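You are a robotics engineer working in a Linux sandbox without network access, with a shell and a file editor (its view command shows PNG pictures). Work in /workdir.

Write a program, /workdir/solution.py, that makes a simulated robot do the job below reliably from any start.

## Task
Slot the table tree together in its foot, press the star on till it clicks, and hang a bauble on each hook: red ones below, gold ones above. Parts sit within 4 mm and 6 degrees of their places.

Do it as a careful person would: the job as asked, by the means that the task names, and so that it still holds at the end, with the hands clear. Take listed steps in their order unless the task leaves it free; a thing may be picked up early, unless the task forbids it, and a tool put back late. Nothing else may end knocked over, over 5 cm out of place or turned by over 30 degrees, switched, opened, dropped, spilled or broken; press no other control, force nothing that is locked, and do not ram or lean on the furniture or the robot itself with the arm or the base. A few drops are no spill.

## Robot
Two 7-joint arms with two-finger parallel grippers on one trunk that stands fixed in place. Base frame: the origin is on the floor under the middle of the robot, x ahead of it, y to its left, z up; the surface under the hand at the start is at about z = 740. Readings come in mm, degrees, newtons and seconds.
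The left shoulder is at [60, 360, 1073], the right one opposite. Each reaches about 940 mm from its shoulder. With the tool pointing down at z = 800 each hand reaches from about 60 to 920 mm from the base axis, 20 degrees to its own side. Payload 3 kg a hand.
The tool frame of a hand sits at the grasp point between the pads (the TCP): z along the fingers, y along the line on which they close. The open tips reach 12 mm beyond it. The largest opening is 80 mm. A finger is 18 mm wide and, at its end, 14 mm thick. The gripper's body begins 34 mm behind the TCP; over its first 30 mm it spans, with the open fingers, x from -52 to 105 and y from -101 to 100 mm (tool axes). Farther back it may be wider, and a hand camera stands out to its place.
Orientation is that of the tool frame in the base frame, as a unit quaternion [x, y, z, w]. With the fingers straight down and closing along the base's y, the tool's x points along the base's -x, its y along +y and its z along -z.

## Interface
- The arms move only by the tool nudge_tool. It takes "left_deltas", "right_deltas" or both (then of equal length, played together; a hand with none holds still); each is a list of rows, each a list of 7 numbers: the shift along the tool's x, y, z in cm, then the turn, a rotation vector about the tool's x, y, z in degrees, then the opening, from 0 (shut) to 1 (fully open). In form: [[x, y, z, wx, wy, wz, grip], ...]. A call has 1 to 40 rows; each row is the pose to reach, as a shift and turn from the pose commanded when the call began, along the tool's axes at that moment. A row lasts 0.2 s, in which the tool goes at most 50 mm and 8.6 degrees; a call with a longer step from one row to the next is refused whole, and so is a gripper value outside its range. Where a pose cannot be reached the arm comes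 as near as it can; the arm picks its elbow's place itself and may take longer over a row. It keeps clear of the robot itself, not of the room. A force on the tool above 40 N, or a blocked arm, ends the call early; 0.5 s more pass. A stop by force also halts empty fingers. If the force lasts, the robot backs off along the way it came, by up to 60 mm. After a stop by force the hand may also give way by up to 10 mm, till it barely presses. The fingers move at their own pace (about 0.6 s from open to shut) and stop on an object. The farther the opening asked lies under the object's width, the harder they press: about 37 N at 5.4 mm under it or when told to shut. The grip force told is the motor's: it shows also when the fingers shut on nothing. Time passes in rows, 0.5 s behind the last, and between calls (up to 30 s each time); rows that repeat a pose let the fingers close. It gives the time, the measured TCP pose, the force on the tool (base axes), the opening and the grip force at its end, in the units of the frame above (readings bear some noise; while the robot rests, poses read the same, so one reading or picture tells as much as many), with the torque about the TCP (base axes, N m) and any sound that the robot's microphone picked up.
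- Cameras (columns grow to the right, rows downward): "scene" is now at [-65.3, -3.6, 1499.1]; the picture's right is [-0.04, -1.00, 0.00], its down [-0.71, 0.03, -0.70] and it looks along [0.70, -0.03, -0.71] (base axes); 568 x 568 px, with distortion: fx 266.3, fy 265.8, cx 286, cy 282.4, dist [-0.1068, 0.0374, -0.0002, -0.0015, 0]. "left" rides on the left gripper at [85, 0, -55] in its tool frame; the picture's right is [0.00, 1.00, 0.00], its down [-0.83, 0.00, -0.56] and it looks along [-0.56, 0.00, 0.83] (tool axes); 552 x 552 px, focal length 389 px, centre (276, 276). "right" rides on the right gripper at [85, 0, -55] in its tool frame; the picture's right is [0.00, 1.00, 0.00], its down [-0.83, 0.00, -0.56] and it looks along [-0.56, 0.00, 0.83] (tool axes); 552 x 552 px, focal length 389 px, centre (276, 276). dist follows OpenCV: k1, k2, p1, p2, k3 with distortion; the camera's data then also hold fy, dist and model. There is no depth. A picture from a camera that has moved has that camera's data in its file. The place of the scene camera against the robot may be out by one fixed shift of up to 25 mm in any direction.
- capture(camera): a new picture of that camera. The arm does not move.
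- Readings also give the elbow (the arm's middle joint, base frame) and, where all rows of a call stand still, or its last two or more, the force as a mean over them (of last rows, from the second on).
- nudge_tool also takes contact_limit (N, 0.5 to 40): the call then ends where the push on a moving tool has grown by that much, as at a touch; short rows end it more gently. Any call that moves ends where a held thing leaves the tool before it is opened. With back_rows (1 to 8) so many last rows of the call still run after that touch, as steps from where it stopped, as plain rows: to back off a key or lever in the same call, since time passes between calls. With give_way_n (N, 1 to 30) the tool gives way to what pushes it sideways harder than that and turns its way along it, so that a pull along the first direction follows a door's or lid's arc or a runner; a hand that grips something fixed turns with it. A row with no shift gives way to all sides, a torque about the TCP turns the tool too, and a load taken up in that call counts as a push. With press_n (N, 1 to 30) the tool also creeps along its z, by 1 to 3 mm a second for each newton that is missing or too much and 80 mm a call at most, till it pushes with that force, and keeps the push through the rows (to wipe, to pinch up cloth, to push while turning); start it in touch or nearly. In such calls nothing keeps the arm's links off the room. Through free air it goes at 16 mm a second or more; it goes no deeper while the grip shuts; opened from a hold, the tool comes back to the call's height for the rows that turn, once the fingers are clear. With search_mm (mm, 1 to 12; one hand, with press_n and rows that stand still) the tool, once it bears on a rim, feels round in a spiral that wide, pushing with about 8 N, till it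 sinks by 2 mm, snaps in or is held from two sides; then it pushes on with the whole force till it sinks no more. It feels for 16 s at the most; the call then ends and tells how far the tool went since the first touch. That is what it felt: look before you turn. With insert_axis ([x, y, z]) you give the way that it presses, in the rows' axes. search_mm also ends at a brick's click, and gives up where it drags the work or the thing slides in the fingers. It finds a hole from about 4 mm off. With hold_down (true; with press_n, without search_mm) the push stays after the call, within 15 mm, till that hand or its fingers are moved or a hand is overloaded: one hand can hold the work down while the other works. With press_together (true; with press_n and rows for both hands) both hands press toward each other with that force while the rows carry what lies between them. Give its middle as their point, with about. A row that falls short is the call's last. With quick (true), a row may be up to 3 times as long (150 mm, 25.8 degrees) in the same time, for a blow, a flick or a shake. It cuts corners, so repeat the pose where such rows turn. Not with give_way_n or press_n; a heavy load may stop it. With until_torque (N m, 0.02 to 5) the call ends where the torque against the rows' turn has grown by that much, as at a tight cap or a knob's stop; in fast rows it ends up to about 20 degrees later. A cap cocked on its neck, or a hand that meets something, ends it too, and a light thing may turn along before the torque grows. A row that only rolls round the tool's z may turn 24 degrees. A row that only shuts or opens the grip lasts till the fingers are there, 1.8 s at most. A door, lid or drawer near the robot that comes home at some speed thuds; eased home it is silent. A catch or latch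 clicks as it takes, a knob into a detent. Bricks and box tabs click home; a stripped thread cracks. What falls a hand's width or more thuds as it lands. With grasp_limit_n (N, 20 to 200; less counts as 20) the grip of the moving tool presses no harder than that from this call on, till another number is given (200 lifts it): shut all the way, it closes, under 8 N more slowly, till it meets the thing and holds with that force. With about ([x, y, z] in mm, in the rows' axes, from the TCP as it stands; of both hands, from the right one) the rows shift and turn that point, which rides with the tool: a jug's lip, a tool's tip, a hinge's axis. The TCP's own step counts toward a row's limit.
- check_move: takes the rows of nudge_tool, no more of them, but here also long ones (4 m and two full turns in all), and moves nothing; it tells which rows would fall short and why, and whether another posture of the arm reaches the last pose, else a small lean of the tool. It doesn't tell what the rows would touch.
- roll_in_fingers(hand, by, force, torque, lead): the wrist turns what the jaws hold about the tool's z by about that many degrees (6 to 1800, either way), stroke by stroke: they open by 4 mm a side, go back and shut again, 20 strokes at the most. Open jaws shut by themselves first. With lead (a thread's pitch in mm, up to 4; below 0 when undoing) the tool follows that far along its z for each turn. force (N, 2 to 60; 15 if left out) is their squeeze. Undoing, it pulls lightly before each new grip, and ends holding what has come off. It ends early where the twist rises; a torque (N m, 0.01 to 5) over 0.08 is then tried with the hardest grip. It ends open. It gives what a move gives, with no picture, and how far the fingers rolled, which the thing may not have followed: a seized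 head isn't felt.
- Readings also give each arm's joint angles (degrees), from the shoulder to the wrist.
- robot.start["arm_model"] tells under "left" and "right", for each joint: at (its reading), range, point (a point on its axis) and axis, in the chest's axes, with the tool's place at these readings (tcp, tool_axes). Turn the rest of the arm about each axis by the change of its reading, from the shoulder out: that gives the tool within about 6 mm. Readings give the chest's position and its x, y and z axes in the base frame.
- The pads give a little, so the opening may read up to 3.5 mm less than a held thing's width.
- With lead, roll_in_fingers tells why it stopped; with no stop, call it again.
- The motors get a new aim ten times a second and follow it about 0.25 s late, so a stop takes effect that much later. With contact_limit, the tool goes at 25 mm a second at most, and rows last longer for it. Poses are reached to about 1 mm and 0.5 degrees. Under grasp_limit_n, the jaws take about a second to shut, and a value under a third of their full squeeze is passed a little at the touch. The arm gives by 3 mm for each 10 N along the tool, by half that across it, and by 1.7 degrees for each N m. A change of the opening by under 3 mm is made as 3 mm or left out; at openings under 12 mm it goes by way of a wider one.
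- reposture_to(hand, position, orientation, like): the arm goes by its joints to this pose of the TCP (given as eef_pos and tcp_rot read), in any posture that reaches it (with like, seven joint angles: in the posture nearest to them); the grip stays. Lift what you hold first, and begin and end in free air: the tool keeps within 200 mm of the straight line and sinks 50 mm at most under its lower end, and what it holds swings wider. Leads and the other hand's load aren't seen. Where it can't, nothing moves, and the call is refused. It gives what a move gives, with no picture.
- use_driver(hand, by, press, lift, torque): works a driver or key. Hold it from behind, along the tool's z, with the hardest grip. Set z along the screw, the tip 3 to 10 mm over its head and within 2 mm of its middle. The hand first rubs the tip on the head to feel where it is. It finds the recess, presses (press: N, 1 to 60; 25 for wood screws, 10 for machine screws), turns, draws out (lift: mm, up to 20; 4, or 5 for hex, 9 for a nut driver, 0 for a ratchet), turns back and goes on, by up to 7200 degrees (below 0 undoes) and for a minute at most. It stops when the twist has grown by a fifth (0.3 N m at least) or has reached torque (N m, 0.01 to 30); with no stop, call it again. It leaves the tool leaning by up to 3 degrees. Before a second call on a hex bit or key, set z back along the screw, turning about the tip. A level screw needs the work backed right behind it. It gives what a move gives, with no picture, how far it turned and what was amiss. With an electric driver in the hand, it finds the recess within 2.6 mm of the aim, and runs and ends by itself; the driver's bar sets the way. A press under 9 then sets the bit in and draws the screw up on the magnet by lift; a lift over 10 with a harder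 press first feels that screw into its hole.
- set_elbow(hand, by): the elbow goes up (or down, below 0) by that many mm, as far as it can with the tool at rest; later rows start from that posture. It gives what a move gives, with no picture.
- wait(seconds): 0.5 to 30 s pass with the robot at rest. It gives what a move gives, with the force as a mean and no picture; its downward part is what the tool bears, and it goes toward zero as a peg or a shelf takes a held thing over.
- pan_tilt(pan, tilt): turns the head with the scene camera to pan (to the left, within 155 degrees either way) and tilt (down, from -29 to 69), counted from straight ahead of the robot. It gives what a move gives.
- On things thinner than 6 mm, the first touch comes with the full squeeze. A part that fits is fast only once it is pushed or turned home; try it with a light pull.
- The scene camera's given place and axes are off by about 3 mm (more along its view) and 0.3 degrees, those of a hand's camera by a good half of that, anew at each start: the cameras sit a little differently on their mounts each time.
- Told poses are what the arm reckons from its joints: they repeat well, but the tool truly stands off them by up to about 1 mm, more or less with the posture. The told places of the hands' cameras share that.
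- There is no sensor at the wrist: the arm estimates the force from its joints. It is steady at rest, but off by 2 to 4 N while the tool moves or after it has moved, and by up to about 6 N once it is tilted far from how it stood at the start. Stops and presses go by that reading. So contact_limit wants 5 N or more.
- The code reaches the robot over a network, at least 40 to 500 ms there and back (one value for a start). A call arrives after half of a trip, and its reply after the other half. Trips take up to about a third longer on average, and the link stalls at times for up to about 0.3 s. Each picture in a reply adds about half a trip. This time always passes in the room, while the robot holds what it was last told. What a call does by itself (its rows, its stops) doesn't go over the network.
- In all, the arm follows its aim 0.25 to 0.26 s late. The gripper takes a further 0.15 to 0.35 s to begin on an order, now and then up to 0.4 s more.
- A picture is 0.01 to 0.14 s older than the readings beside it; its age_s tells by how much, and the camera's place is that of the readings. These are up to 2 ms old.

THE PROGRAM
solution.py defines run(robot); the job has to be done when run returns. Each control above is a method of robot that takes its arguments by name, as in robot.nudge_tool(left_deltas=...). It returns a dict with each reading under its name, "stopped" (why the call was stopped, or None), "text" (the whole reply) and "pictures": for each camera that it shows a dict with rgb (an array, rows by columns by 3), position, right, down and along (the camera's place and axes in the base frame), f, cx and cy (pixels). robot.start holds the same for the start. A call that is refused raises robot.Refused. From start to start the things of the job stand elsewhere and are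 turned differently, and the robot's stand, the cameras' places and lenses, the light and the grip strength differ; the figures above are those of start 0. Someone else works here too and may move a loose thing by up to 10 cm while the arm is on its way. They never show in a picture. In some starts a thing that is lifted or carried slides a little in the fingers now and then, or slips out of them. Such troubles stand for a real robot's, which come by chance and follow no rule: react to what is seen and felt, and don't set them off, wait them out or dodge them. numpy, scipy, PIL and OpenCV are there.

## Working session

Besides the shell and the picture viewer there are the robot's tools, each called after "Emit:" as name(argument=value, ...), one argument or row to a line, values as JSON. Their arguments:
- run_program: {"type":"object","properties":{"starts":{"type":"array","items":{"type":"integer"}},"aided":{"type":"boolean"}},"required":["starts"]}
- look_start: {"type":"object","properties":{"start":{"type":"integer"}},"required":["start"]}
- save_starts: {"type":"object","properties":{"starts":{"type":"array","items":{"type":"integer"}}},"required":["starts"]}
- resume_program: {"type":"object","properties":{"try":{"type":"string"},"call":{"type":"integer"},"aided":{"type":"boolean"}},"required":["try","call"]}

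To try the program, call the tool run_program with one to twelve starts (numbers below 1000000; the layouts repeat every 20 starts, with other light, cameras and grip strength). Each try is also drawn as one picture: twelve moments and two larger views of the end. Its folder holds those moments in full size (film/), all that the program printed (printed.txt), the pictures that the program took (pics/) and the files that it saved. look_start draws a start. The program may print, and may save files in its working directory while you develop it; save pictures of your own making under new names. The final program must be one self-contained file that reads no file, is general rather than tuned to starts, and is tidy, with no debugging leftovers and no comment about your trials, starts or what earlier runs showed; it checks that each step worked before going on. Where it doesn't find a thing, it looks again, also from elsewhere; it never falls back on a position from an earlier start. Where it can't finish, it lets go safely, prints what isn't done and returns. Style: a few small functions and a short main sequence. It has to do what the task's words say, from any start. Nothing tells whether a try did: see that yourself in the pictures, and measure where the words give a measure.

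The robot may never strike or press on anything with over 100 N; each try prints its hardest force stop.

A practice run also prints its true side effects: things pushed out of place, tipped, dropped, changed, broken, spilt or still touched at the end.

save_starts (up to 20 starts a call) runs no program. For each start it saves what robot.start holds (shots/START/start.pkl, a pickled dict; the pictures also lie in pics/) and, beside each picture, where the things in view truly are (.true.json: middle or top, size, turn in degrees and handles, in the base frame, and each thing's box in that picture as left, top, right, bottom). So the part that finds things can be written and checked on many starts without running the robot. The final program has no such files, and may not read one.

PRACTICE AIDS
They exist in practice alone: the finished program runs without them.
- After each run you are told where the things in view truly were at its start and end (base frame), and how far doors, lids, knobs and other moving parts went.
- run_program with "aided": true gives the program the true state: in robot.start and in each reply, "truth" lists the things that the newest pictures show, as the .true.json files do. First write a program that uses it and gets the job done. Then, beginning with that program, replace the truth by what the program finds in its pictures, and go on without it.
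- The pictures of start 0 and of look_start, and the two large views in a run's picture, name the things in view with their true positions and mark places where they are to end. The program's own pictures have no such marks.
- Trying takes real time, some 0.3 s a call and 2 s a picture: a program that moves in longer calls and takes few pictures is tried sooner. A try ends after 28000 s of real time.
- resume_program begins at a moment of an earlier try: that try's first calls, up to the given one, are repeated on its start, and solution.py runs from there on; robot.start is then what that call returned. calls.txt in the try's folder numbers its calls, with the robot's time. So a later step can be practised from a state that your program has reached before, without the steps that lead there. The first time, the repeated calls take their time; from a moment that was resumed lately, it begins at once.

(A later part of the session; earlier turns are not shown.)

```bash
cd /workdir && cat src/c*.py src/d_find.py
```

```text
# ---------------------------------------------------------------- the arms

CLEAR_Z, LOW_Z = TABLE_Z + 290, TABLE_Z + 130
PLAIN_POSTURE = [0, 0, 0, 115, 0, 65, 10]
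CAMERA_TILT = 34.3
CAMERA = pose((85, 0, -55), -CAMERA_TILT * Y) @ pose(turn=90 * Z)

# The way to the wall behind the table, and how far the hand may go that way at each height, past reels and a shelf.
WALL, WALL_LIMIT = heading(-44), ((1055, 1095, 1320, 1390), (750, 645, 645, 500))


def filled(*boxes):
    """Points all through these boxes, each given by opposite corners."""
    return np.array([point for low, high in boxes for point in itertools.product(
        *(np.linspace(a, b, 2 + (b - a) // 12) for a, b in zip(low, high)))])


# The gripper's body, its camera, the box across from that, and the wrist; then a finger of the shut hand.
HAND = filled(((-21, -102, -100), (21, 102, -34)), ((21, -15, -85), (105, 15, -48)),
              ((-52, -12, -80), (-21, 12, -46)), ((-42, -42, -272), (42, 42, -100)))
FINGER = filled(((-9, 0, -15), (9, 14, 12)), ((-9, 0, -34), (9, 30, -15)))


def fingers(T, opening):
    return [carry(T, (FINGER + opening / 2 * Y) * (1, side, 1)) for side in (1, -1)]


def whole_hand(T):
    return np.vstack([carry(T, HAND), *fingers(T, 50)])


class Relief:
    """A map of heights over the table, made of the hulls of these sets of points."""

    def __init__(self, things):
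        heights = np.full((700, 700), TABLE_Z, np.float32)
        for points in sorted(things, key=lambda points: points[:, 2].max()):
            cv2.fillConvexPoly(heights, cv2.convexHull(self.cells(points)), points[:, 2].max())
        self.heights = cv2.dilate(heights, np.ones((3, 3)))

    @staticmethod
    def cells(points):
        return np.int32(points[:, :2] / 2 + (0.5, 350.5)).clip(0, 699)

    def over(self, points):
        """How high these points are over the map."""
        columns, rows = self.cells(points).T
        return points[:, 2] - self.heights[rows, columns]

    def below(self, points):
        return self.over(points).min()

    def room(self, T, opening):
        """The room under the hand at this pose, less 3 mm for all but the fingers."""
        return min(self.below(carry(T, HAND)) - 3, *map(self.below, fingers(T, opening)))


class Trouble(Exception):
    """A step did not work."""


def require(condition, message):
    if not condition:
        raise Trouble(message)


class Arm:
    """One arm with its hand camera. While it carries a thing, held is that thing's pose in the tool's frame."""

    def __init__(self, robot, side, relief):
        self.robot, self.side, self.relief = robot, side, relief
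        sign = 1 if side == 'left' else -1
        self.shoulder, self.middle_yaw = np.array([60, 360 * sign, 1073]), -75 * sign
        self.rest = tool((370, 60 + 370 * sign, 1050), 0, 10)
        self.unbent = tool((490, 20 * sign, 1080), -20 * sign, 0)
        self.mount, self.opening, self.heard = pose(), 80, ''
        self.held = self.load = self.source = None
        self.read(robot.start)

    def read(self, reply):
        turn = Rotation.from_quat(reply[self.side + '_tcp_rot']).as_rotvec()
        self.pose = pose(reply[self.side + '_eef_pos'], np.degrees(turn))
        self.width, self.joints = reply[self.side + '_gripper_width'], reply[self.side + '_joint angles']
        self.heard += ''.join(line for line in reply['text'].splitlines() if line.startswith('heard'))
        if self.width < 1.5:
            self.held = None
        return reply.get('stopped')

    def rows(self, poses):
        steps = [inverse(self.pose) @ T for T in poses]
        return {self.side + '_deltas': [[*(place_of(D) / 10).tolist(), *turn_of(D).tolist(), self.opening / 80]
                                        for D in steps]}

    def push(self, *ways, step=40, turn=8, stay=0, **options):
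        """Goes through these poses, or as far as it gets. Tells why it was stopped, if it was."""
        poses = between(self.pose, ways, step, turn) + [ways[-1]] * stay
        for first in range(0, len(poses), 40):
            batch = poses[first:first + 40]
            stopped = self.read(self.robot.nudge_tool(**self.rows(batch), **options))
            if stopped or apart(self.pose, batch[-1])[0] > 5:
                return stopped

    def move(self, *ways, leeway=4, **options):
        """Goes through these poses in free air, to within leeway mm of the last and half as many degrees."""
        stopped = self.push(*ways, **options)
        if not stopped and 0.75 * leeway < apart(self.pose, ways[-1])[0] < 2 * leeway + 20:
            stopped = self.push(ways[-1], stay=1)
        far, angle = apart(self.pose, ways[-1])
        require(not stopped, stopped)
        require(max(far, 2 * angle) < leeway, f'the {self.side} hand fell short by {far:.0f} mm, {angle:.0f} degrees')

    def jaws(self, opening):
        self.opening = opening
        self.push(self.pose, stay=3)

    def slack(self, T):
        """By how many mm this tool pose lies within the arm's stretch."""
        x, y, z = carry(inverse(T), self.shoulder) + 207 * Z
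        return 719 - np.hypot(z, np.hypot(x, y) - 88)

    def roll(self, T):
        """How far this tool pose is turned from the middle of the wrist's range."""
        return wrap(bearing(T[:3, 1]) - 90 - self.middle_yaw)

    def facing(self, T):
        return bearing(place_of(T) - self.shoulder)

    def cargo(self):
        """Points round the held thing, in the tool's frame."""
        return np.zeros((1, 3)) if self.held is None else np.vstack(bulk_of(self.load, self.held))

    def wall_gap(self, T):
        points = carry(T, np.vstack([HAND, self.cargo()]))
        return np.min(np.interp(points[:, 2], *WALL_LIMIT) - points @ WALL)

    def off_wall(self, T):
        return shifted(T, min(self.wall_gap(T), 0) * WALL)

    def within_reach(self, T):
        """This pose, shifted till the arm is neither stretched nor folded right up, and off the wall."""
        while self.slack(T) < 15:
            T = shifted(T, 5 * unit(self.shoulder - place_of(T)))
        while self.slack(T) > 485:
            T = shifted(T, 5 * heading(self.facing(T)))
        return self.off_wall(T)

    def route(self, goal, height=None):
        """Poses that lead to the goal clear of the wall, by way of this height or of one that clears the tree."""
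        height = height or max(CLEAR_Z, FOOT_Z + PEG_TOP + 10 + np.linalg.norm(self.cargo(), axis=1).max())
        a, b = (self.within_reach(shifted(T, (height - T[2, 3]) * Z)) if T[2, 3] < height else T
                for T in (self.pose, goal))
        middle = tool((place_of(a) + place_of(b)) / 2, self.middle_yaw + (self.roll(a) + self.roll(b)) / 2, 0)
        level = between(a, [middle, b] if abs(self.roll(a) - self.roll(b)) > 140 else [b], 38, 7.5)
        return list(map(self.off_wall, between(self.pose, [a, *map(self.within_reach, level[:-1]), b, goal], 44, 8)))

    def can_follow(self, poses):
        poses = poses[::-1][::len(poses) // 40 + 1][::-1]
        return 'every row is in reach' in self.robot.check_move(**self.rows(poses))['text']

    def can_reach(self, *ways):
        return (min(min(self.slack(T) - 8, self.wall_gap(T)) for T in ways) > 0
                and self.can_follow(self.route(ways[0]) + list(ways[1:])))

    def go_toward(self, goal):
        """Goes to this pose, or at least to its place."""
        path = self.route(goal)
        if not self.can_follow(path):
            path = self.route(shifted(self.pose, place_of(goal) - place_of(self.pose)))
        stopped = self.push(*path)
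        require(not stopped, stopped)

    def parked(self):
        return apart(self.pose, self.rest)[0] < 10

    def park(self):
        if not self.parked():
            self.go_toward(self.rest)

    def raise_elbow(self):
        self.read(self.robot.set_elbow(hand=self.side, by=400))

    def untwist(self):
        """Regains the plain posture far from the wall, with the elbow over the shoulder, where that takes no swing."""
        self.go_toward(self.unbent)
        self.raise_elbow()
        self.raise_elbow()
        stopped = self.read(self.robot.reposture_to(
            hand=self.side, position=place_of(self.unbent).tolist(), like=PLAIN_POSTURE,
            orientation=Rotation.from_matrix(self.unbent[:3, :3]).as_quat().tolist()))
        require(not stopped, stopped)

    def travel(self, goal, height=None, then=(), **options):
        """Goes to a pose by way of this height, in a posture from which it can go on through further poses."""
        if not self.can_follow([*self.route(goal, height), *then]):
            self.untwist()
        self.move(*self.route(goal, height), stay=1, **options)

    def look(self, at_load=False):
        """A view of the hand camera with the fingers hidden, and the held thing too unless that is looked at."""
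        view = View(self.robot.capture(camera=self.side)['pictures'][self.side], self.mount)
        for points in fingers(self.pose, self.width):
            view.hide((points[:, None] + 2 * CORNERS).reshape(-1, 3))
        if self.held is not None and not at_load:
            view.hide_thing(self.load, self.pose @ self.held)
        return view

    def look_at(self, target, distance, yaw, dip, height=None):
        """A view of the target from this distance or more, facing yaw and looking down by dip, past the load."""
        T, relief = tool((0, 0, 0), yaw, 90 - CAMERA_TILT - dip), self.relief()
        self.opening, sight = (80, Z) if self.held is None else (0, unit(Z + 0.3 * X))
        goals = [self.within_reach(shifted(T, target - carry(T @ CAMERA, (distance + more) * sight)))
                 for more in range(0, 241, 20)]
        self.travel(next((T for T in goals if relief.room(T, 80) > 15), goals[-1]), height, leeway=40)
        if abs(self.joints[1]) > 20 and abs(self.joints[2]) > 60:
            self.raise_elbow()
        return self.look()

    def peek(self, T):
        """A pose short of this tool pose, from which the camera sees past the fingers."""
        aside = 20 * np.sign(wrap(self.facing(T) - self.middle_yaw) - self.roll(T))
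        return self.within_reach(turned(T @ pose(-60 * Z), aside, place_of(T)))

    def fits(self, relief, T, opening):
        """Whether the hand gets at this pose from above, clear of the wall and of the things in the relief."""
        return (relief.room(T, opening) > 0 and self.wall_gap(T) > 0 and 8 < self.slack(T) < 490
                and relief.room(self.peek(T), opening) > 5)

    def ease_wrist(self, T):
        """If the wrist is bent back near its stop at this pose, comes to it anew from a side, so that it turns over."""
        for side in (1, -1):
            arc = [turned(T, side * angle, place_of(T)) for angle in (45, 30, 15, 0)]
            if self.joints[5] < -20 and min(self.relief().room(way, self.opening) for way in arc) > 5:
                self.untwist()
                self.travel(arc[0], leeway=40)
                self.push(*arc[1:], stay=1)

    def take(self, thing, shapes, grasp, opening, width, height=None, then=(), entry=35 * Z):
        """Makes sure from close by that a thing is at this pose, comes in from the entry and shuts the fingers."""
        goal, self.opening = thing @ grasp, opening
        self.travel(self.peek(goal), height, [shifted(goal, entry), goal, *then], leeway=40)
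        self.ease_wrist(self.peek(goal))
        seen, share, _ = fit([self.look()], shapes, thing, (0.3, 0.3, 0.3, 0, 0, 0), 4)
        require(share > 0.15 and apart(seen, thing)[0] < 4, 'it is no longer where it was seen')
        self.move(shifted(goal, entry), step=12)
        self.shut_on(thing, shapes, grasp, width)

    def shut_on(self, thing, shapes, grasp, width):
        goal, opening = thing @ grasp, self.opening
        self.push(goal, step=5, stay=1, contact_limit=10)
        require(apart(self.pose, goal)[0] < 4, 'something is in the way of the hand')
        self.jaws(0)
        if not width - 3.5 < self.width < width + 1.5:
            self.let_go(opening)
            raise Trouble('the grasp missed')
        self.held, self.load, self.source = inverse(self.pose) @ thing, shapes, thing

    def lift(self):
        self.move(shifted(self.pose, 20 * Z), self.within_reach(shifted(self.pose, 60 * Z)), step=15, leeway=20)

    def let_go(self, opening, away=None):
        self.jaws(opening)
        self.held = None
        self.move(self.pose @ pose(-45 * Z) if away is None else shifted(self.pose, away), step=15)

    def set_down(self, thing):
        """Lowers the held thing till it is at this pose or touches, and lets it go."""
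        T, relief = thing @ inverse(self.held), self.relief()
        room = min(min(relief.room(way, self.width), relief.below(carry(way, self.cargo())))
                   for way in self.route(shifted(T, 40 * Z), LOW_Z))
        self.travel(shifted(T, 40 * Z), LOW_Z if room > 8 else None, [T], step=25)
        self.push(shifted(T, -1.5 * Z), step=2, contact_limit=6)
        self.let_go(min(self.width + 16, 80))

    def put_back(self):
        if self.held is not None:
            self.set_down(self.source)


# ---------------------------------------------------------------- finding things

SWEEP = [np.array([x, y, TABLE_Z]) for x, y in ((720, 30), (820, 230), (520, -160), (600, 200), (660, -220))]


def seek(arm, spot, near, name, height=None):
    """Looks for a thing where it is expected, then all over the table. Gives what was spotted and the view."""
    for target, distance, by in [(p, 350, height) for p in near] + [(p, 480, None) for p in SWEEP]:
        view = arm.look_at(target, distance, arm.facing(pose(target)), 55, by)
        found = spot(view)
        if found is not None:
            return found, view
    raise Trouble(f'the {name} is nowhere to be seen')


def sharpen_foot(view):
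    foot, score = spot_foot(view)
    if score > 0.2:
        foot, share, _ = fit([view], FOOT_MODEL, foot, (8, 8, 0, 0, 0, 5), 8)
        if share > 0.6:
            return foot


def find_foot(arm, near):
    """The foot's pose from views all round it, which also tell how the hand camera sits on its mount."""
    foot, view = seek(arm, sharpen_foot, near, 'foot')
    views = [view] + [arm.look_at(place_of(foot), distance, arm.facing(foot) + turn, dip)
                      for distance, turn, dip in ((320, -40, 60), (380, 0, 38), (320, 40, 60))]
    foot, share, mount = fit(views, FOOT_MODEL, foot, (5, 5, 1, 0, 0, 3), 8, mount_spread=(2, 2, 2, 0.3, 0.3, 0.3))
    require(share > 0.8, 'the views of the foot do not agree')
    arm.mount = mount
    return foot


def fit_halves(views, poses):
    """Refines the poses of halves that may cover each other. Gives them with the share of their edges found."""
    poses, shares = dict(poses), {}
    for half in list(poses) * len(poses):
        covers = [(other, T) for other, T in poses.items() if other is not half]
        poses[half], shares[half], _ = fit(views, model(half), poses[half], (5, 5, 3, 3, 1, 3), 8, covers, FOOT_Z + 18)
    return poses, min(shares.values())


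def side_views(arm, base):
    return [arm.look_at(carry(base, 100 * Z), 340, arm.facing(base) + aside, 35) for aside in (30, -30)]


def find_in_rack(arm, seats, near, foot):
    """Poses of halves that stand together in these seats, away from the foot."""
    def spot(view):
        return next((T for T in spot_sheets(view, seats, RACK_Z, 105) if apart(T, foot)[0] > 70), None)

    holder, view = seek(arm, spot, [p + 60 * Z for p in near], 'tree half')
    views = [view] + side_views(arm, holder)
    guesses = [T for T in map(spot, views) if T is not None and apart(T, holder)[0] < 60]
    tried = [fit_halves(views, {half: T @ pose(turn=turn * Z) @ seat for half, seat in seats.items()})
             for T in guesses for turn in (0, 180)]
    poses, share = max(tried, key=lambda fitted: fitted[1])
    require(share > 0.45, 'the tree halves do not show clearly')
    return poses


def spot_tree(view, tree):
    """Rough poses of the halves in the foot, after a move from these poses."""
    base = tree[FOUR]
    seats = {half: inverse(base) @ T for half, T in tree.items()}
    for T in spot_sheets(view, seats, FOOT_Z, 105):
        if apart(T, base)[0] < 130:
            moved = upright(place_of(T), yaw_of(base) + wrap(yaw_of(T) - yaw_of(base), 180 / len(tree)))
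            return {half: moved @ seat for half, seat in seats.items()}


def find_tree(arm, tree):
    """Poses of the halves that stand in the foot, given their last known ones."""
    def home(poses):
        return all(abs(T[2, 3] - FOOT_Z) < 3.5 and tilt_of(T) < 4 for T in poses.values())

    poses, share = fit_halves(side_views(arm, tree[FOUR]), tree)
    if share < 0.55 or not home(poses):
        tree, view = seek(arm, lambda view: spot_tree(view, tree), [carry(tree[FOUR], 60 * Z)], 'tree')
        poses, share = fit_halves([view] + side_views(arm, tree[FOUR]), tree)
    require(share > 0.4, 'the tree does not show clearly')
    require(home(poses), 'a half is not home')
    return poses


def two_views(arm, target, distance, height=None):
    return [arm.look_at(target, distance, arm.facing(pose(target)) + aside, 52, height) for aside in (-28, 28)]


def spot_anyhow(views, shapes, sheet, middle, places):
    """The best pose of a thing with its middle near one of these places, flat if in doubt, and its share of edges."""
    centred = [(shape, pose(-middle * Z) @ local) for shape, local in shapes]
    poses = guess_poses(views, sheet, pose(-middle * Z), places, middle / 6)
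    for kept in (3, 2, 2, 1):
        tried = [fit(views, centred, T, (3, 3, 3, 6, 6, 6), 2 + middle / 20) for T in poses]
        best, shares, _ = zip(*sorted(tried, key=lambda fitted: -fitted[1])[:kept])
        poses = [T @ pose(turn=turn) for T in best for turn in (0 * Z, 180 * Z, *12 * np.eye(3), *-12 * np.eye(3))]
    flat = best[0] @ pose(turn=wrap(bearing(best[0][2]) - 90, 180) * Z)
    flat, share, _ = fit(views, centred, flat, (3, 3, 3, 6, 6, 0), 2 + middle / 20)
    return (flat if share > 0.8 * shares[0] and abs(flat[2, 1]) > 0.9 else best[0]) @ pose(-middle * Z), shares[0]


def find_anyhow(arm, name, shapes, sheet, middle, near, hide):
    """The pose of a thing that may have fallen anyhow. Hide marks in a view what else has its colour."""
    def spot(view):
        hide(view)
        patches = [view.project(p) for p, area in blobs(view, sheet.colour, BOARD_Z) if area > 300]
        rays = [[view.at_height(pixel, z) for z in (TABLE_Z + 5, BOARD_Z + 5, BOARD_Z + middle)] for pixel in patches]
        if not rays:
            return None
        places = max(rays, key=lambda places: spot_anyhow([view], shapes, sheet, middle, places)[1])
        views = two_views(arm, np.mean(places, axis=0), 120 + 2.7 * middle)
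        for other in views:
            hide(other)
        T, share = spot_anyhow([view] + views, shapes, sheet, middle, places)
        return T if share > 0.42 else None

    return seek(arm, spot, near, name)[0]


def find_half(arm, half, others, near):
    def hide(view):
        for other, T in fit_halves([view], others)[0].items():
            view.blind |= cv2.dilate(view.silhouette(other, T), np.ones((9, 9)))

    return find_anyhow(arm, 'tree half', model(half), half, 100, near, hide)


def find_star(arm, seats):
    """The star's pose: in one of these seats, or wherever else it has got to."""
    for seat in seats:
        star, share, _ = fit(two_views(arm, carry(seat, 30 * Z), 200), STAR_MODEL, seat, (4, 4, 1, 1, 1, 6), 5)
        if share > (0.55 if tilt_of(seat) < 45 else 0.3):
            return star
    near = [place_of(seats[0])]
    return find_anyhow(arm, 'star', STAR_MODEL, STAR_SHADOW, 30, near, lambda view: spot_baubles([view], []))


def spot_baubles(views, hanging):
    """The baubles that lie about in these views, each as its colour and its pose, apart from the hanging ones."""
    def distinct(a, b):
        return np.linalg.norm(a - b) > 15 and all(
            np.linalg.norm(view.project(a) - view.project(b)) > 7 * view.scale(a) for view in views)

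    for view, (colour, T) in itertools.product(views, hanging):
        view.hide_thing(bauble_model(colour), T)
    balls = []
    for colour in NOTCH:
        tried = [fit(views, model(BALLS[colour]), pose(centre), (4, 4, 8, 0, 0, 0), 8)
                 for view in views for centre in spot_balls(view, colour)]
        for ball, share, _ in sorted(tried, key=lambda fitted: -fitted[1]):
            centre = place_of(ball)
            if share > 0.45 and abs(centre[2] - BALL_Z) < 20 and all(distinct(centre, place_of(T)) for _, T in balls):
                balls.append((colour, ball))
    for view, (colour, ball) in itertools.product(views, balls):
        if colour == 'gold':
            view.hide(carry(ball, 1.1 * BALLS[colour].edges(place_of(view.pose) - place_of(ball))[0]))
    rings = [(colour, guess_poses(views, *bauble_model(colour)[1], [place_of(ball)], 0)[0]) for colour, ball in balls]
    return [(colour, fit(views, bauble_model(colour)[1:], T, (0.3, 0.3, 0.3, 4, 4, 6), 2.5)[0]) for colour, T in rings]


def place_board(baubles):
    """The pose of the board that has the most of these baubles in its seats."""
    def misfit(T):
        return sum(np.linalg.norm(carry(T, SEATS[colour] + SEAT_HEIGHT * Z) - place_of(ball), axis=1).min().clip(0, 20)
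                   for colour, ball in baubles)

    return min((upright((*ball[:2, 3], BOARD_Z), yaw) for _, ball in baubles for yaw in range(360)), key=misfit)


def find_board(arm, near):
    """The board's pose and the baubles on it."""
    def spot(view):
        centres = spot_balls(view, 'red') + spot_balls(view, 'gold')
        return np.median(centres, axis=0) if len(centres) > 3 else None

    middle, _ = seek(arm, spot, near, 'bauble board')
    baubles = spot_baubles(two_views(arm, middle, 320), [])
    require(len(baubles) > 3, 'the baubles do not show clearly')
    return place_board(baubles), baubles
```

```bash
cd /workdir && cat src/d_g*.py src/e*.py
```

```text
# ---------------------------------------------------------------- standing up what has fallen

DISC = np.array([radius * heading(angle) for radius in (10, 25, 40) for angle in range(0, 360, 20)])
FINGERTIP_SIDES = [(0, 9), (180, 9), (90, 14), (-90, 14)]


def edge_grasps(relief, thing, height, width):
    """Grasps across a lying sheet, on its edges at this height, with the fingertips just clear of what it lies on."""
    grasps = []
    for side, lean in itertools.product((90, -90), range(-135, 136, 5)):
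        T = thing @ tool(height * Z, side, lean) @ pose(-5 * Z)
        low = min(map(relief.below, fingers(T, width + 16)))
        if low > -9:
            grasps.append(inverse(thing) @ shifted(T, max(0.5 - low, 0) * Z))
    return sorted(grasps, key=lambda grasp: (thing @ grasp)[2, 2])


def push_aside(job, relief, bulk):
    """Pushes a thing that is hemmed in a little way into the open, with the shut fingertips."""
    def crowding(way):
        around = middle * (1, 1, 0) + 30 * heading(way) + (points[:, 2].min() + 6) * Z + DISC
        return np.mean(relief.over(around) < 0) - 0.15 * heading(way) @ unit(inland - middle)

    arm, middle, points = job.right, bulk[0].mean(axis=0), np.vstack(bulk)
    inland = place_of(job.foot) + 165 * heading(148)
    ways = sorted(range(0, 360, 15), key=crowding)
    for way, aside, (turn, reach) in itertools.product(ways, (0, 7, -7), FINGERTIP_SIDES):
        behind, line = np.max((middle - points) @ heading(way)), middle + aside * heading(way + 90)
        start, there, end = (tool(line + (ahead - reach) * heading(way), way + turn, 0)
                             for ahead in (-behind - 4, 0, 14))
        rise = 1.5 - min(relief.room(start, 0), relief.room(there, 0))
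        start, end = shifted(start, rise * Z), shifted(end, rise * Z)
        if rise < 18 and arm.fits(relief, start, 0) and arm.can_reach(start, end):
            arm.opening = 0
            arm.travel(shifted(start, 50 * Z), then=[start, end])
            if not arm.push(start, step=5, stay=1, contact_limit=8):
                arm.push(end, step=2, contact_limit=8)
            return arm.move(shifted(arm.pose, 50 * Z), step=15)
    raise Trouble('the hand has no room to pick it up')


def stand_up(job, relief, thing, shapes, width, plans):
    """Sets a fallen thing down anew, and tells about where. A plan is a grasp, its opening and the poses to go to."""
    arm = job.right
    for grasp, opening, goals in plans:
        if not arm.fits(relief, thing @ grasp, opening):
            continue
        goals = sorted((T for T in goals if arm.fits(relief, T @ grasp, width + 16)),
                       key=lambda T: abs(arm.roll(T @ grasp)) - arm.slack(T @ grasp) / 10)
        for goal in goals[:6] if goals and arm.can_reach(thing @ grasp) else []:
            if arm.can_reach(goal @ grasp):
                arm.take(thing, shapes, inverse(thing) @ shifted(thing @ grasp, -1.5 * Z), opening, width)
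                arm.lift()
                arm.set_down(goal)
                return goal
    push_aside(job, relief, bulk_of(shapes, thing))
    return thing


# ---------------------------------------------------------------- slotting the halves together

def crown_grasp(lean, back=0):
    """Grasp on the faces of a half's crown, beside its middle, where the other half leaves room for the fingers."""
    return tool((17 + lean / 13, 0, 181 - lean / 5), 180, lean) @ pose(-back * Z)


CROWN_GRASPS = [crown_grasp(lean) for lean in (30, 45, 15)]
PINCH_SPOTS = [(19, 175), (30, 135), (42, 80), (13, 14), (48, 130), (62, 71)]
MEETINGS = [pose((480, 60, 1100), turn) @ pose(-110 * Z)
            for turn in Rotation.from_quat(np.random.default_rng(0).normal(size=(400, 4))).as_rotvec(degrees=True)]
DRAG_GRASPS = [(tool((0, -6.5, 52), 90, 50), 80, 44), (crown_grasp(45, 6), 32, 5), (crown_grasp(30, 4), 32, 5)]
RACK_OUTLINE = np.array([(x, y, 0) for x in np.linspace(-105, 105, 11) for y in np.linspace(-85, 85, 9)]
                        + [(-16, -170, 0)])


def crown_slack(arm, half_pose):
    return max(arm.slack(half_pose @ grasp) for grasp in CROWN_GRASPS)


def rack_goal(arm, half, rack, home, foot):
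    """The pose nearest to its home, clear of the foot, at which the rack has this half well within reach."""
    def room(T):
        return np.linalg.norm(carry(inverse(foot) @ T, RACK_OUTLINE)[:, :2], axis=1).min() - FOOT_HALF * np.sqrt(2)

    back = arm.facing(home) + 180
    moves = itertools.product(range(0, 200, 8), range(-20, 21, 10), range(-60, 61, 10))
    for far, turn, way in sorted(moves, key=lambda move: max(move[0], 1.7 * abs(move[1])) + 0.1 * move[0]):
        goal = shifted(home, far * heading(back + way)) @ pose(turn=turn * Z)
        if (crown_slack(arm, goal @ IN_RACK[half]) > 24
                and min(map(room, between(rack, [goal], 10, 5))) > min(12, room(rack) - 1)):
            return goal
    raise Trouble('there is no room to slide the rack within reach')


def slide_rack(arm, handle, goal):
    """Slides the rack to a goal by the two-hook half, which stands in it at the pose handle."""
    for grasp, opening, width in DRAG_GRASPS:
        start, end = handle @ grasp, goal @ IN_RACK[TWO] @ grasp
        if arm.can_reach(start @ pose(-45 * Z), start, end):
            arm.take(handle, model(TWO), grasp, opening, width, then=[end], entry=-45 * start[:3, 2])
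            try:
                return arm.move(shifted(end, (start[2, 3] - end[2, 3]) * Z), step=8, turn=2.5)
            finally:
                arm.let_go(opening)
    raise Trouble('the rack is out of reach')


def bring_within_reach(job, half):
    """Slides the rack, if need be, so that the half can be taken and the rack is left near its home."""
    for _ in range(3):
        poses = find_in_rack(job.left, IN_RACK if half is FOUR else {TWO: pose()}, job.near['rack'], job.foot)
        now = poses[TWO] @ inverse(IN_RACK[TWO])
        now = upright(place_of(now), yaw_of(now))
        job.rack, job.near['rack'] = now, [place_of(poses[TWO])]
        home = now if job.rack_home is None else job.rack_home
        far, angle = apart(home, now)
        if crown_slack(job.left, poses[half]) > 12 and (half is FOUR or (far < 44 and angle < 26)):
            return poses[half]
        job.rack_home, goal = home, rack_goal(job.left, half, now, home, job.foot)
        slide_rack(job.left, poses[TWO], goal)
        job.near['rack'] = [place_of(goal)]
    raise Trouble('the rack does not follow the hand')


def pinches(half):
    """Grasps on the faces of a half, all round it."""
    grasps = [pose(turn=side * Z) @ tool((x, 0, z), 180, lean) @ pose(turn=flip * Z) for (x, z), lean, side, flip
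              in itertools.product(PINCH_SPOTS, range(0, 181, 30), (0, 180), (0, 180))]
    return [grasp for grasp in grasps if gap(carry(grasp, HAND), half.points) > 11
            and cv2.pointPolygonTest(np.float32(half.loops[0][:, ::2]), (grasp[0, 3], grasp[2, 3]), True) > 1.5]


def hands_clear(a, b):
    return gap(whole_hand(a), whole_hand(b)) > 22


def relays(half):
    """Grasps that leave the crown free for the other hand."""
    return [grasp for grasp in pinches(half) if hands_clear(grasp, CROWN_GRASPS[0])]


def half_grasps(job, half, found, crowns):
    """Ways to take a half, each an arm, the half's pose, a grasp and its width: the left hand on the crown first."""
    sides = [found, found @ pose(turn=180 * Z)] if half is FOUR else [found]
    for T, grasp in itertools.product(sorted(sides, key=lambda T: -T[:3, 0] @ heading(225)), crowns):
        yield job.left, T, grasp, 5
    others, seconds = [(grasp, 5) for grasp in pinches(half)], relays(half)
    others += [(grasp, 44) for grasp in edge_grasps(job.relief(), found, 48, 44)]
    for grasp, width in sorted(others, key=lambda other: round((found @ other[0])[2, 2], 1)):
        for arm, after in ((job.left, seconds), (job.right, crowns)):
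            if any(hands_clear(grasp, second) for second in after):
                yield arm, found, grasp, width


def take_half(job, half, crowns):
    """Lifts a half out of the rack, or from wherever it has fallen."""
    if half in job.lifted:
        found = find_half(job.left, half, job.standing(), [(place_of(job.rack) + place_of(job.foot)) / 2])
    else:
        found = bring_within_reach(job, half)
    relief = job.relief()
    rise, outline = max(25, 10 - relief.below(carry(found, half.points))), Relief(rim_of(half, found))
    for arm, T, grasp, width in half_grasps(job, half, found, crowns):
        start, opening = T @ grasp, min(width + 27, 60)
        peek = arm.peek(start)
        face_shows = abs((inverse(T) @ peek @ CAMERA)[1, 3]) > 25
        if not (face_shows and arm.fits(relief, start, opening) and outline.room(peek, opening) > 0):
            continue
        if arm is job.right:
            job.left.park()
        if arm.can_reach(start, shifted(start, rise * Z)):
            arm.take(T, model(half), grasp, opening, width, entry=-35 * start[:3, 2])
            job.lifted.append(half)
            arm.move(shifted(start, rise * Z), step=6)
            return arm.move(arm.within_reach(shifted(start, max(rise, 160) * Z + 45 * heading(225))), step=25)
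    raise Trouble('the hands do not get at the half')


def note_slip(arm, half, view):
    """Sees in a view of the other hand's camera how far the held half has slid and pivoted between the fingers."""
    guesses = [arm.pose @ pose((x, 0, z), turn * Y)
               for x in (0, -14, 14) for z in (0, 12, 24) for turn in range(-24, 25, 12)]
    seen, share, _ = max((fit([view], [(half, arm.held)], T, (4, 3, 4, 0.5, 4, 0.5), 10) for T in guesses),
                         key=lambda fitted: fitted[1])
    require(share > 0.4, 'the half does not show in the hand')
    slip = inverse(arm.pose) @ seen
    slide = place_of(slip) * (1, 0, 1)
    arm.held = pose(slide * (np.linalg.norm(slide) > 4), turn_of(slip) * Y) @ arm.held


def spare_place(job, arm):
    """A pose on the open table at which the hand can leave what it holds."""
    spot = place_of(job.foot) + 165 * heading(148)
    T = tool(spot, arm.facing(pose(spot)), 0)
    return shifted(T, (TABLE_Z - carry(T, arm.cargo())[:, 2].min()) * Z) @ arm.held


def hand_over(job, half, giver, taker, grasps):
    """Passes the held half to the other hand, which looks at it aslant and takes it in one of these grasps."""
    def strain(arm, T):
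        return apart(tool((0, 0, 0), arm.middle_yaw, 45), T)[1] ** 2

    own, back = inverse(giver.held), pose(-130 * Z)
    plans = itertools.product(MEETINGS, [grasp for grasp in grasps if hands_clear(own, grasp)])
    plans = sorted(plans, key=lambda plan: strain(giver, plan[0] @ own) + strain(taker, plan[0] @ plan[1]))
    giver.park()
    for T, grasp in plans[:40]:
        slant = min((T @ grasp @ pose(turn=turn * X) @ back for turn in (30, -30)), key=lambda S: strain(taker, S))
        if giver.can_reach(T @ own, T @ own @ back) and taker.can_reach(slant, T @ grasp @ back, T @ grasp):
            giver.travel(T @ own, step=25, turn=6)
            require(giver.held is not None, 'the half has left the hand')
            taker.opening = 32
            taker.move(*taker.route(slant), stay=1, leeway=20)
            note_slip(giver, half, taker.look())
            T = giver.pose @ giver.held
            taker.move(T @ grasp @ back)
            taker.shut_on(T, giver.load, grasp, 5)
            taker.source = spare_place(job, taker)
            giver.let_go(giver.width + 24, away=-130 * giver.pose[:3, 2])
            return giver.park()
    raise Trouble('the hands do not meet')


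def inspect_half(job, half):
    """Holds the half up short of the foot, where the other hand's camera sees how it lies in the fingers."""
    left, right = job.left, job.right
    left.travel(tool(place_of(job.foot) + 130 * heading(150) + 400 * Z, -30, 15), step=25, turn=6)
    view = right.look_at(carry(left.pose @ left.held, 100 * Z), 340, 60, 5)
    right.park()
    note_slip(left, half, view)


def fetch_half(job, half):
    """Gets a half into the left hand by its crown, by way of the right hand if it is held otherwise."""
    def by_crown():
        return any(np.all(np.less(apart(inverse(left.held), grasp), (9, 14))) for grasp in crowns)

    left, right = job.left, job.right
    crowns = [grasp for grasp in CROWN_GRASPS if left.slack(job.foot @ IN_FOOT[half] @ grasp) > 8]
    require(crowns, 'the foot is out of reach')
    if left.held is None and right.held is None:
        take_half(job, half, crowns)
    for _ in range(3):
        if right.held is not None:
            hand_over(job, half, right, left, crowns)
        if by_crown():
            inspect_half(job, half)
            if by_crown():
                return
        hand_over(job, half, left, right, relays(half))
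    raise Trouble('the half does not sit well in the hand')


def lower_half(arm, held, seat, rims):
    """Lowers the held half to its seat and lets it go. At the height of each rim it feels for the way in."""
    def sinks(goal, rim):
        require(not arm.push(shifted(goal, (rim + 7) * Z) @ inverse(held), step=5, stay=1, contact_limit=15),
                'the half jams')
        there = shifted(arm.pose, place_of(goal) - place_of(arm.pose @ held) + rim * Z)
        touched = arm.push(shifted(there, 5 * Z), shifted(there, -19 * Z), step=1.5, contact_limit=7)
        height = (inverse(seat) @ arm.pose @ held)[2, 3]
        require(arm.held is not None and (touched or height > -3), 'the half has not met the foot')
        return height < rim - 9

    for rim in rims:
        misses = [0 * X, Y, -Y, 2 * X, -2 * X, 2 * Y, -2 * Y, 4 * X, -4 * X]
        require(any(sinks(seat @ pose(miss), rim) for miss in misses), 'the half does not find its slot')
    arm.let_go(32)


def sight_foot(job):
    """Looks past the held half whether the foot, or the four-hook half in it, still stands where it did."""
    view = job.left.look()
    if not job.tree:
        foot, share, _ = fit([view], FOOT_MODEL, job.foot, (3, 3, 0, 0, 0, 2), 4)
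        if share < 0.6 or apart(foot, job.foot)[0] > 2.5 or apart(foot, job.foot)[1] > 2:
            job.set_foot(find_foot(job.left, [place_of(job.foot)]))
        return
    tree, share = fit_halves([view], job.tree)
    if share < 0.55 or apart(tree[FOUR], job.tree[FOUR])[0] > 2.5:
        job.tree = find_tree(job.left, job.tree)
    four = job.tree[FOUR]
    job.foot = upright((*carry(four, 100 * Z)[:2], four[2, 3]), yaw_of(four))


def slot_half(job, half):
    """Slides a half down into the foot: the four-hook half by itself, and the two-hook half over that."""
    arm, rims = job.left, [FOOT_DEPTH] if half is FOUR else [TREE_TOP, TREE_TOP / 2, FOOT_DEPTH]
    fetch_half(job, half)
    held = arm.held
    sight_foot(job)
    seat = job.foot @ IN_FOOT[half]
    arm.travel(shifted(seat, (rims[0] + 30) * Z) @ inverse(held), then=[seat @ inverse(held)], step=25, turn=6)
    lower_half(arm, held, seat, rims)
    job.tree = find_tree(arm, {**job.tree, half: seat})
    arm.untwist()
    arm.park()
```

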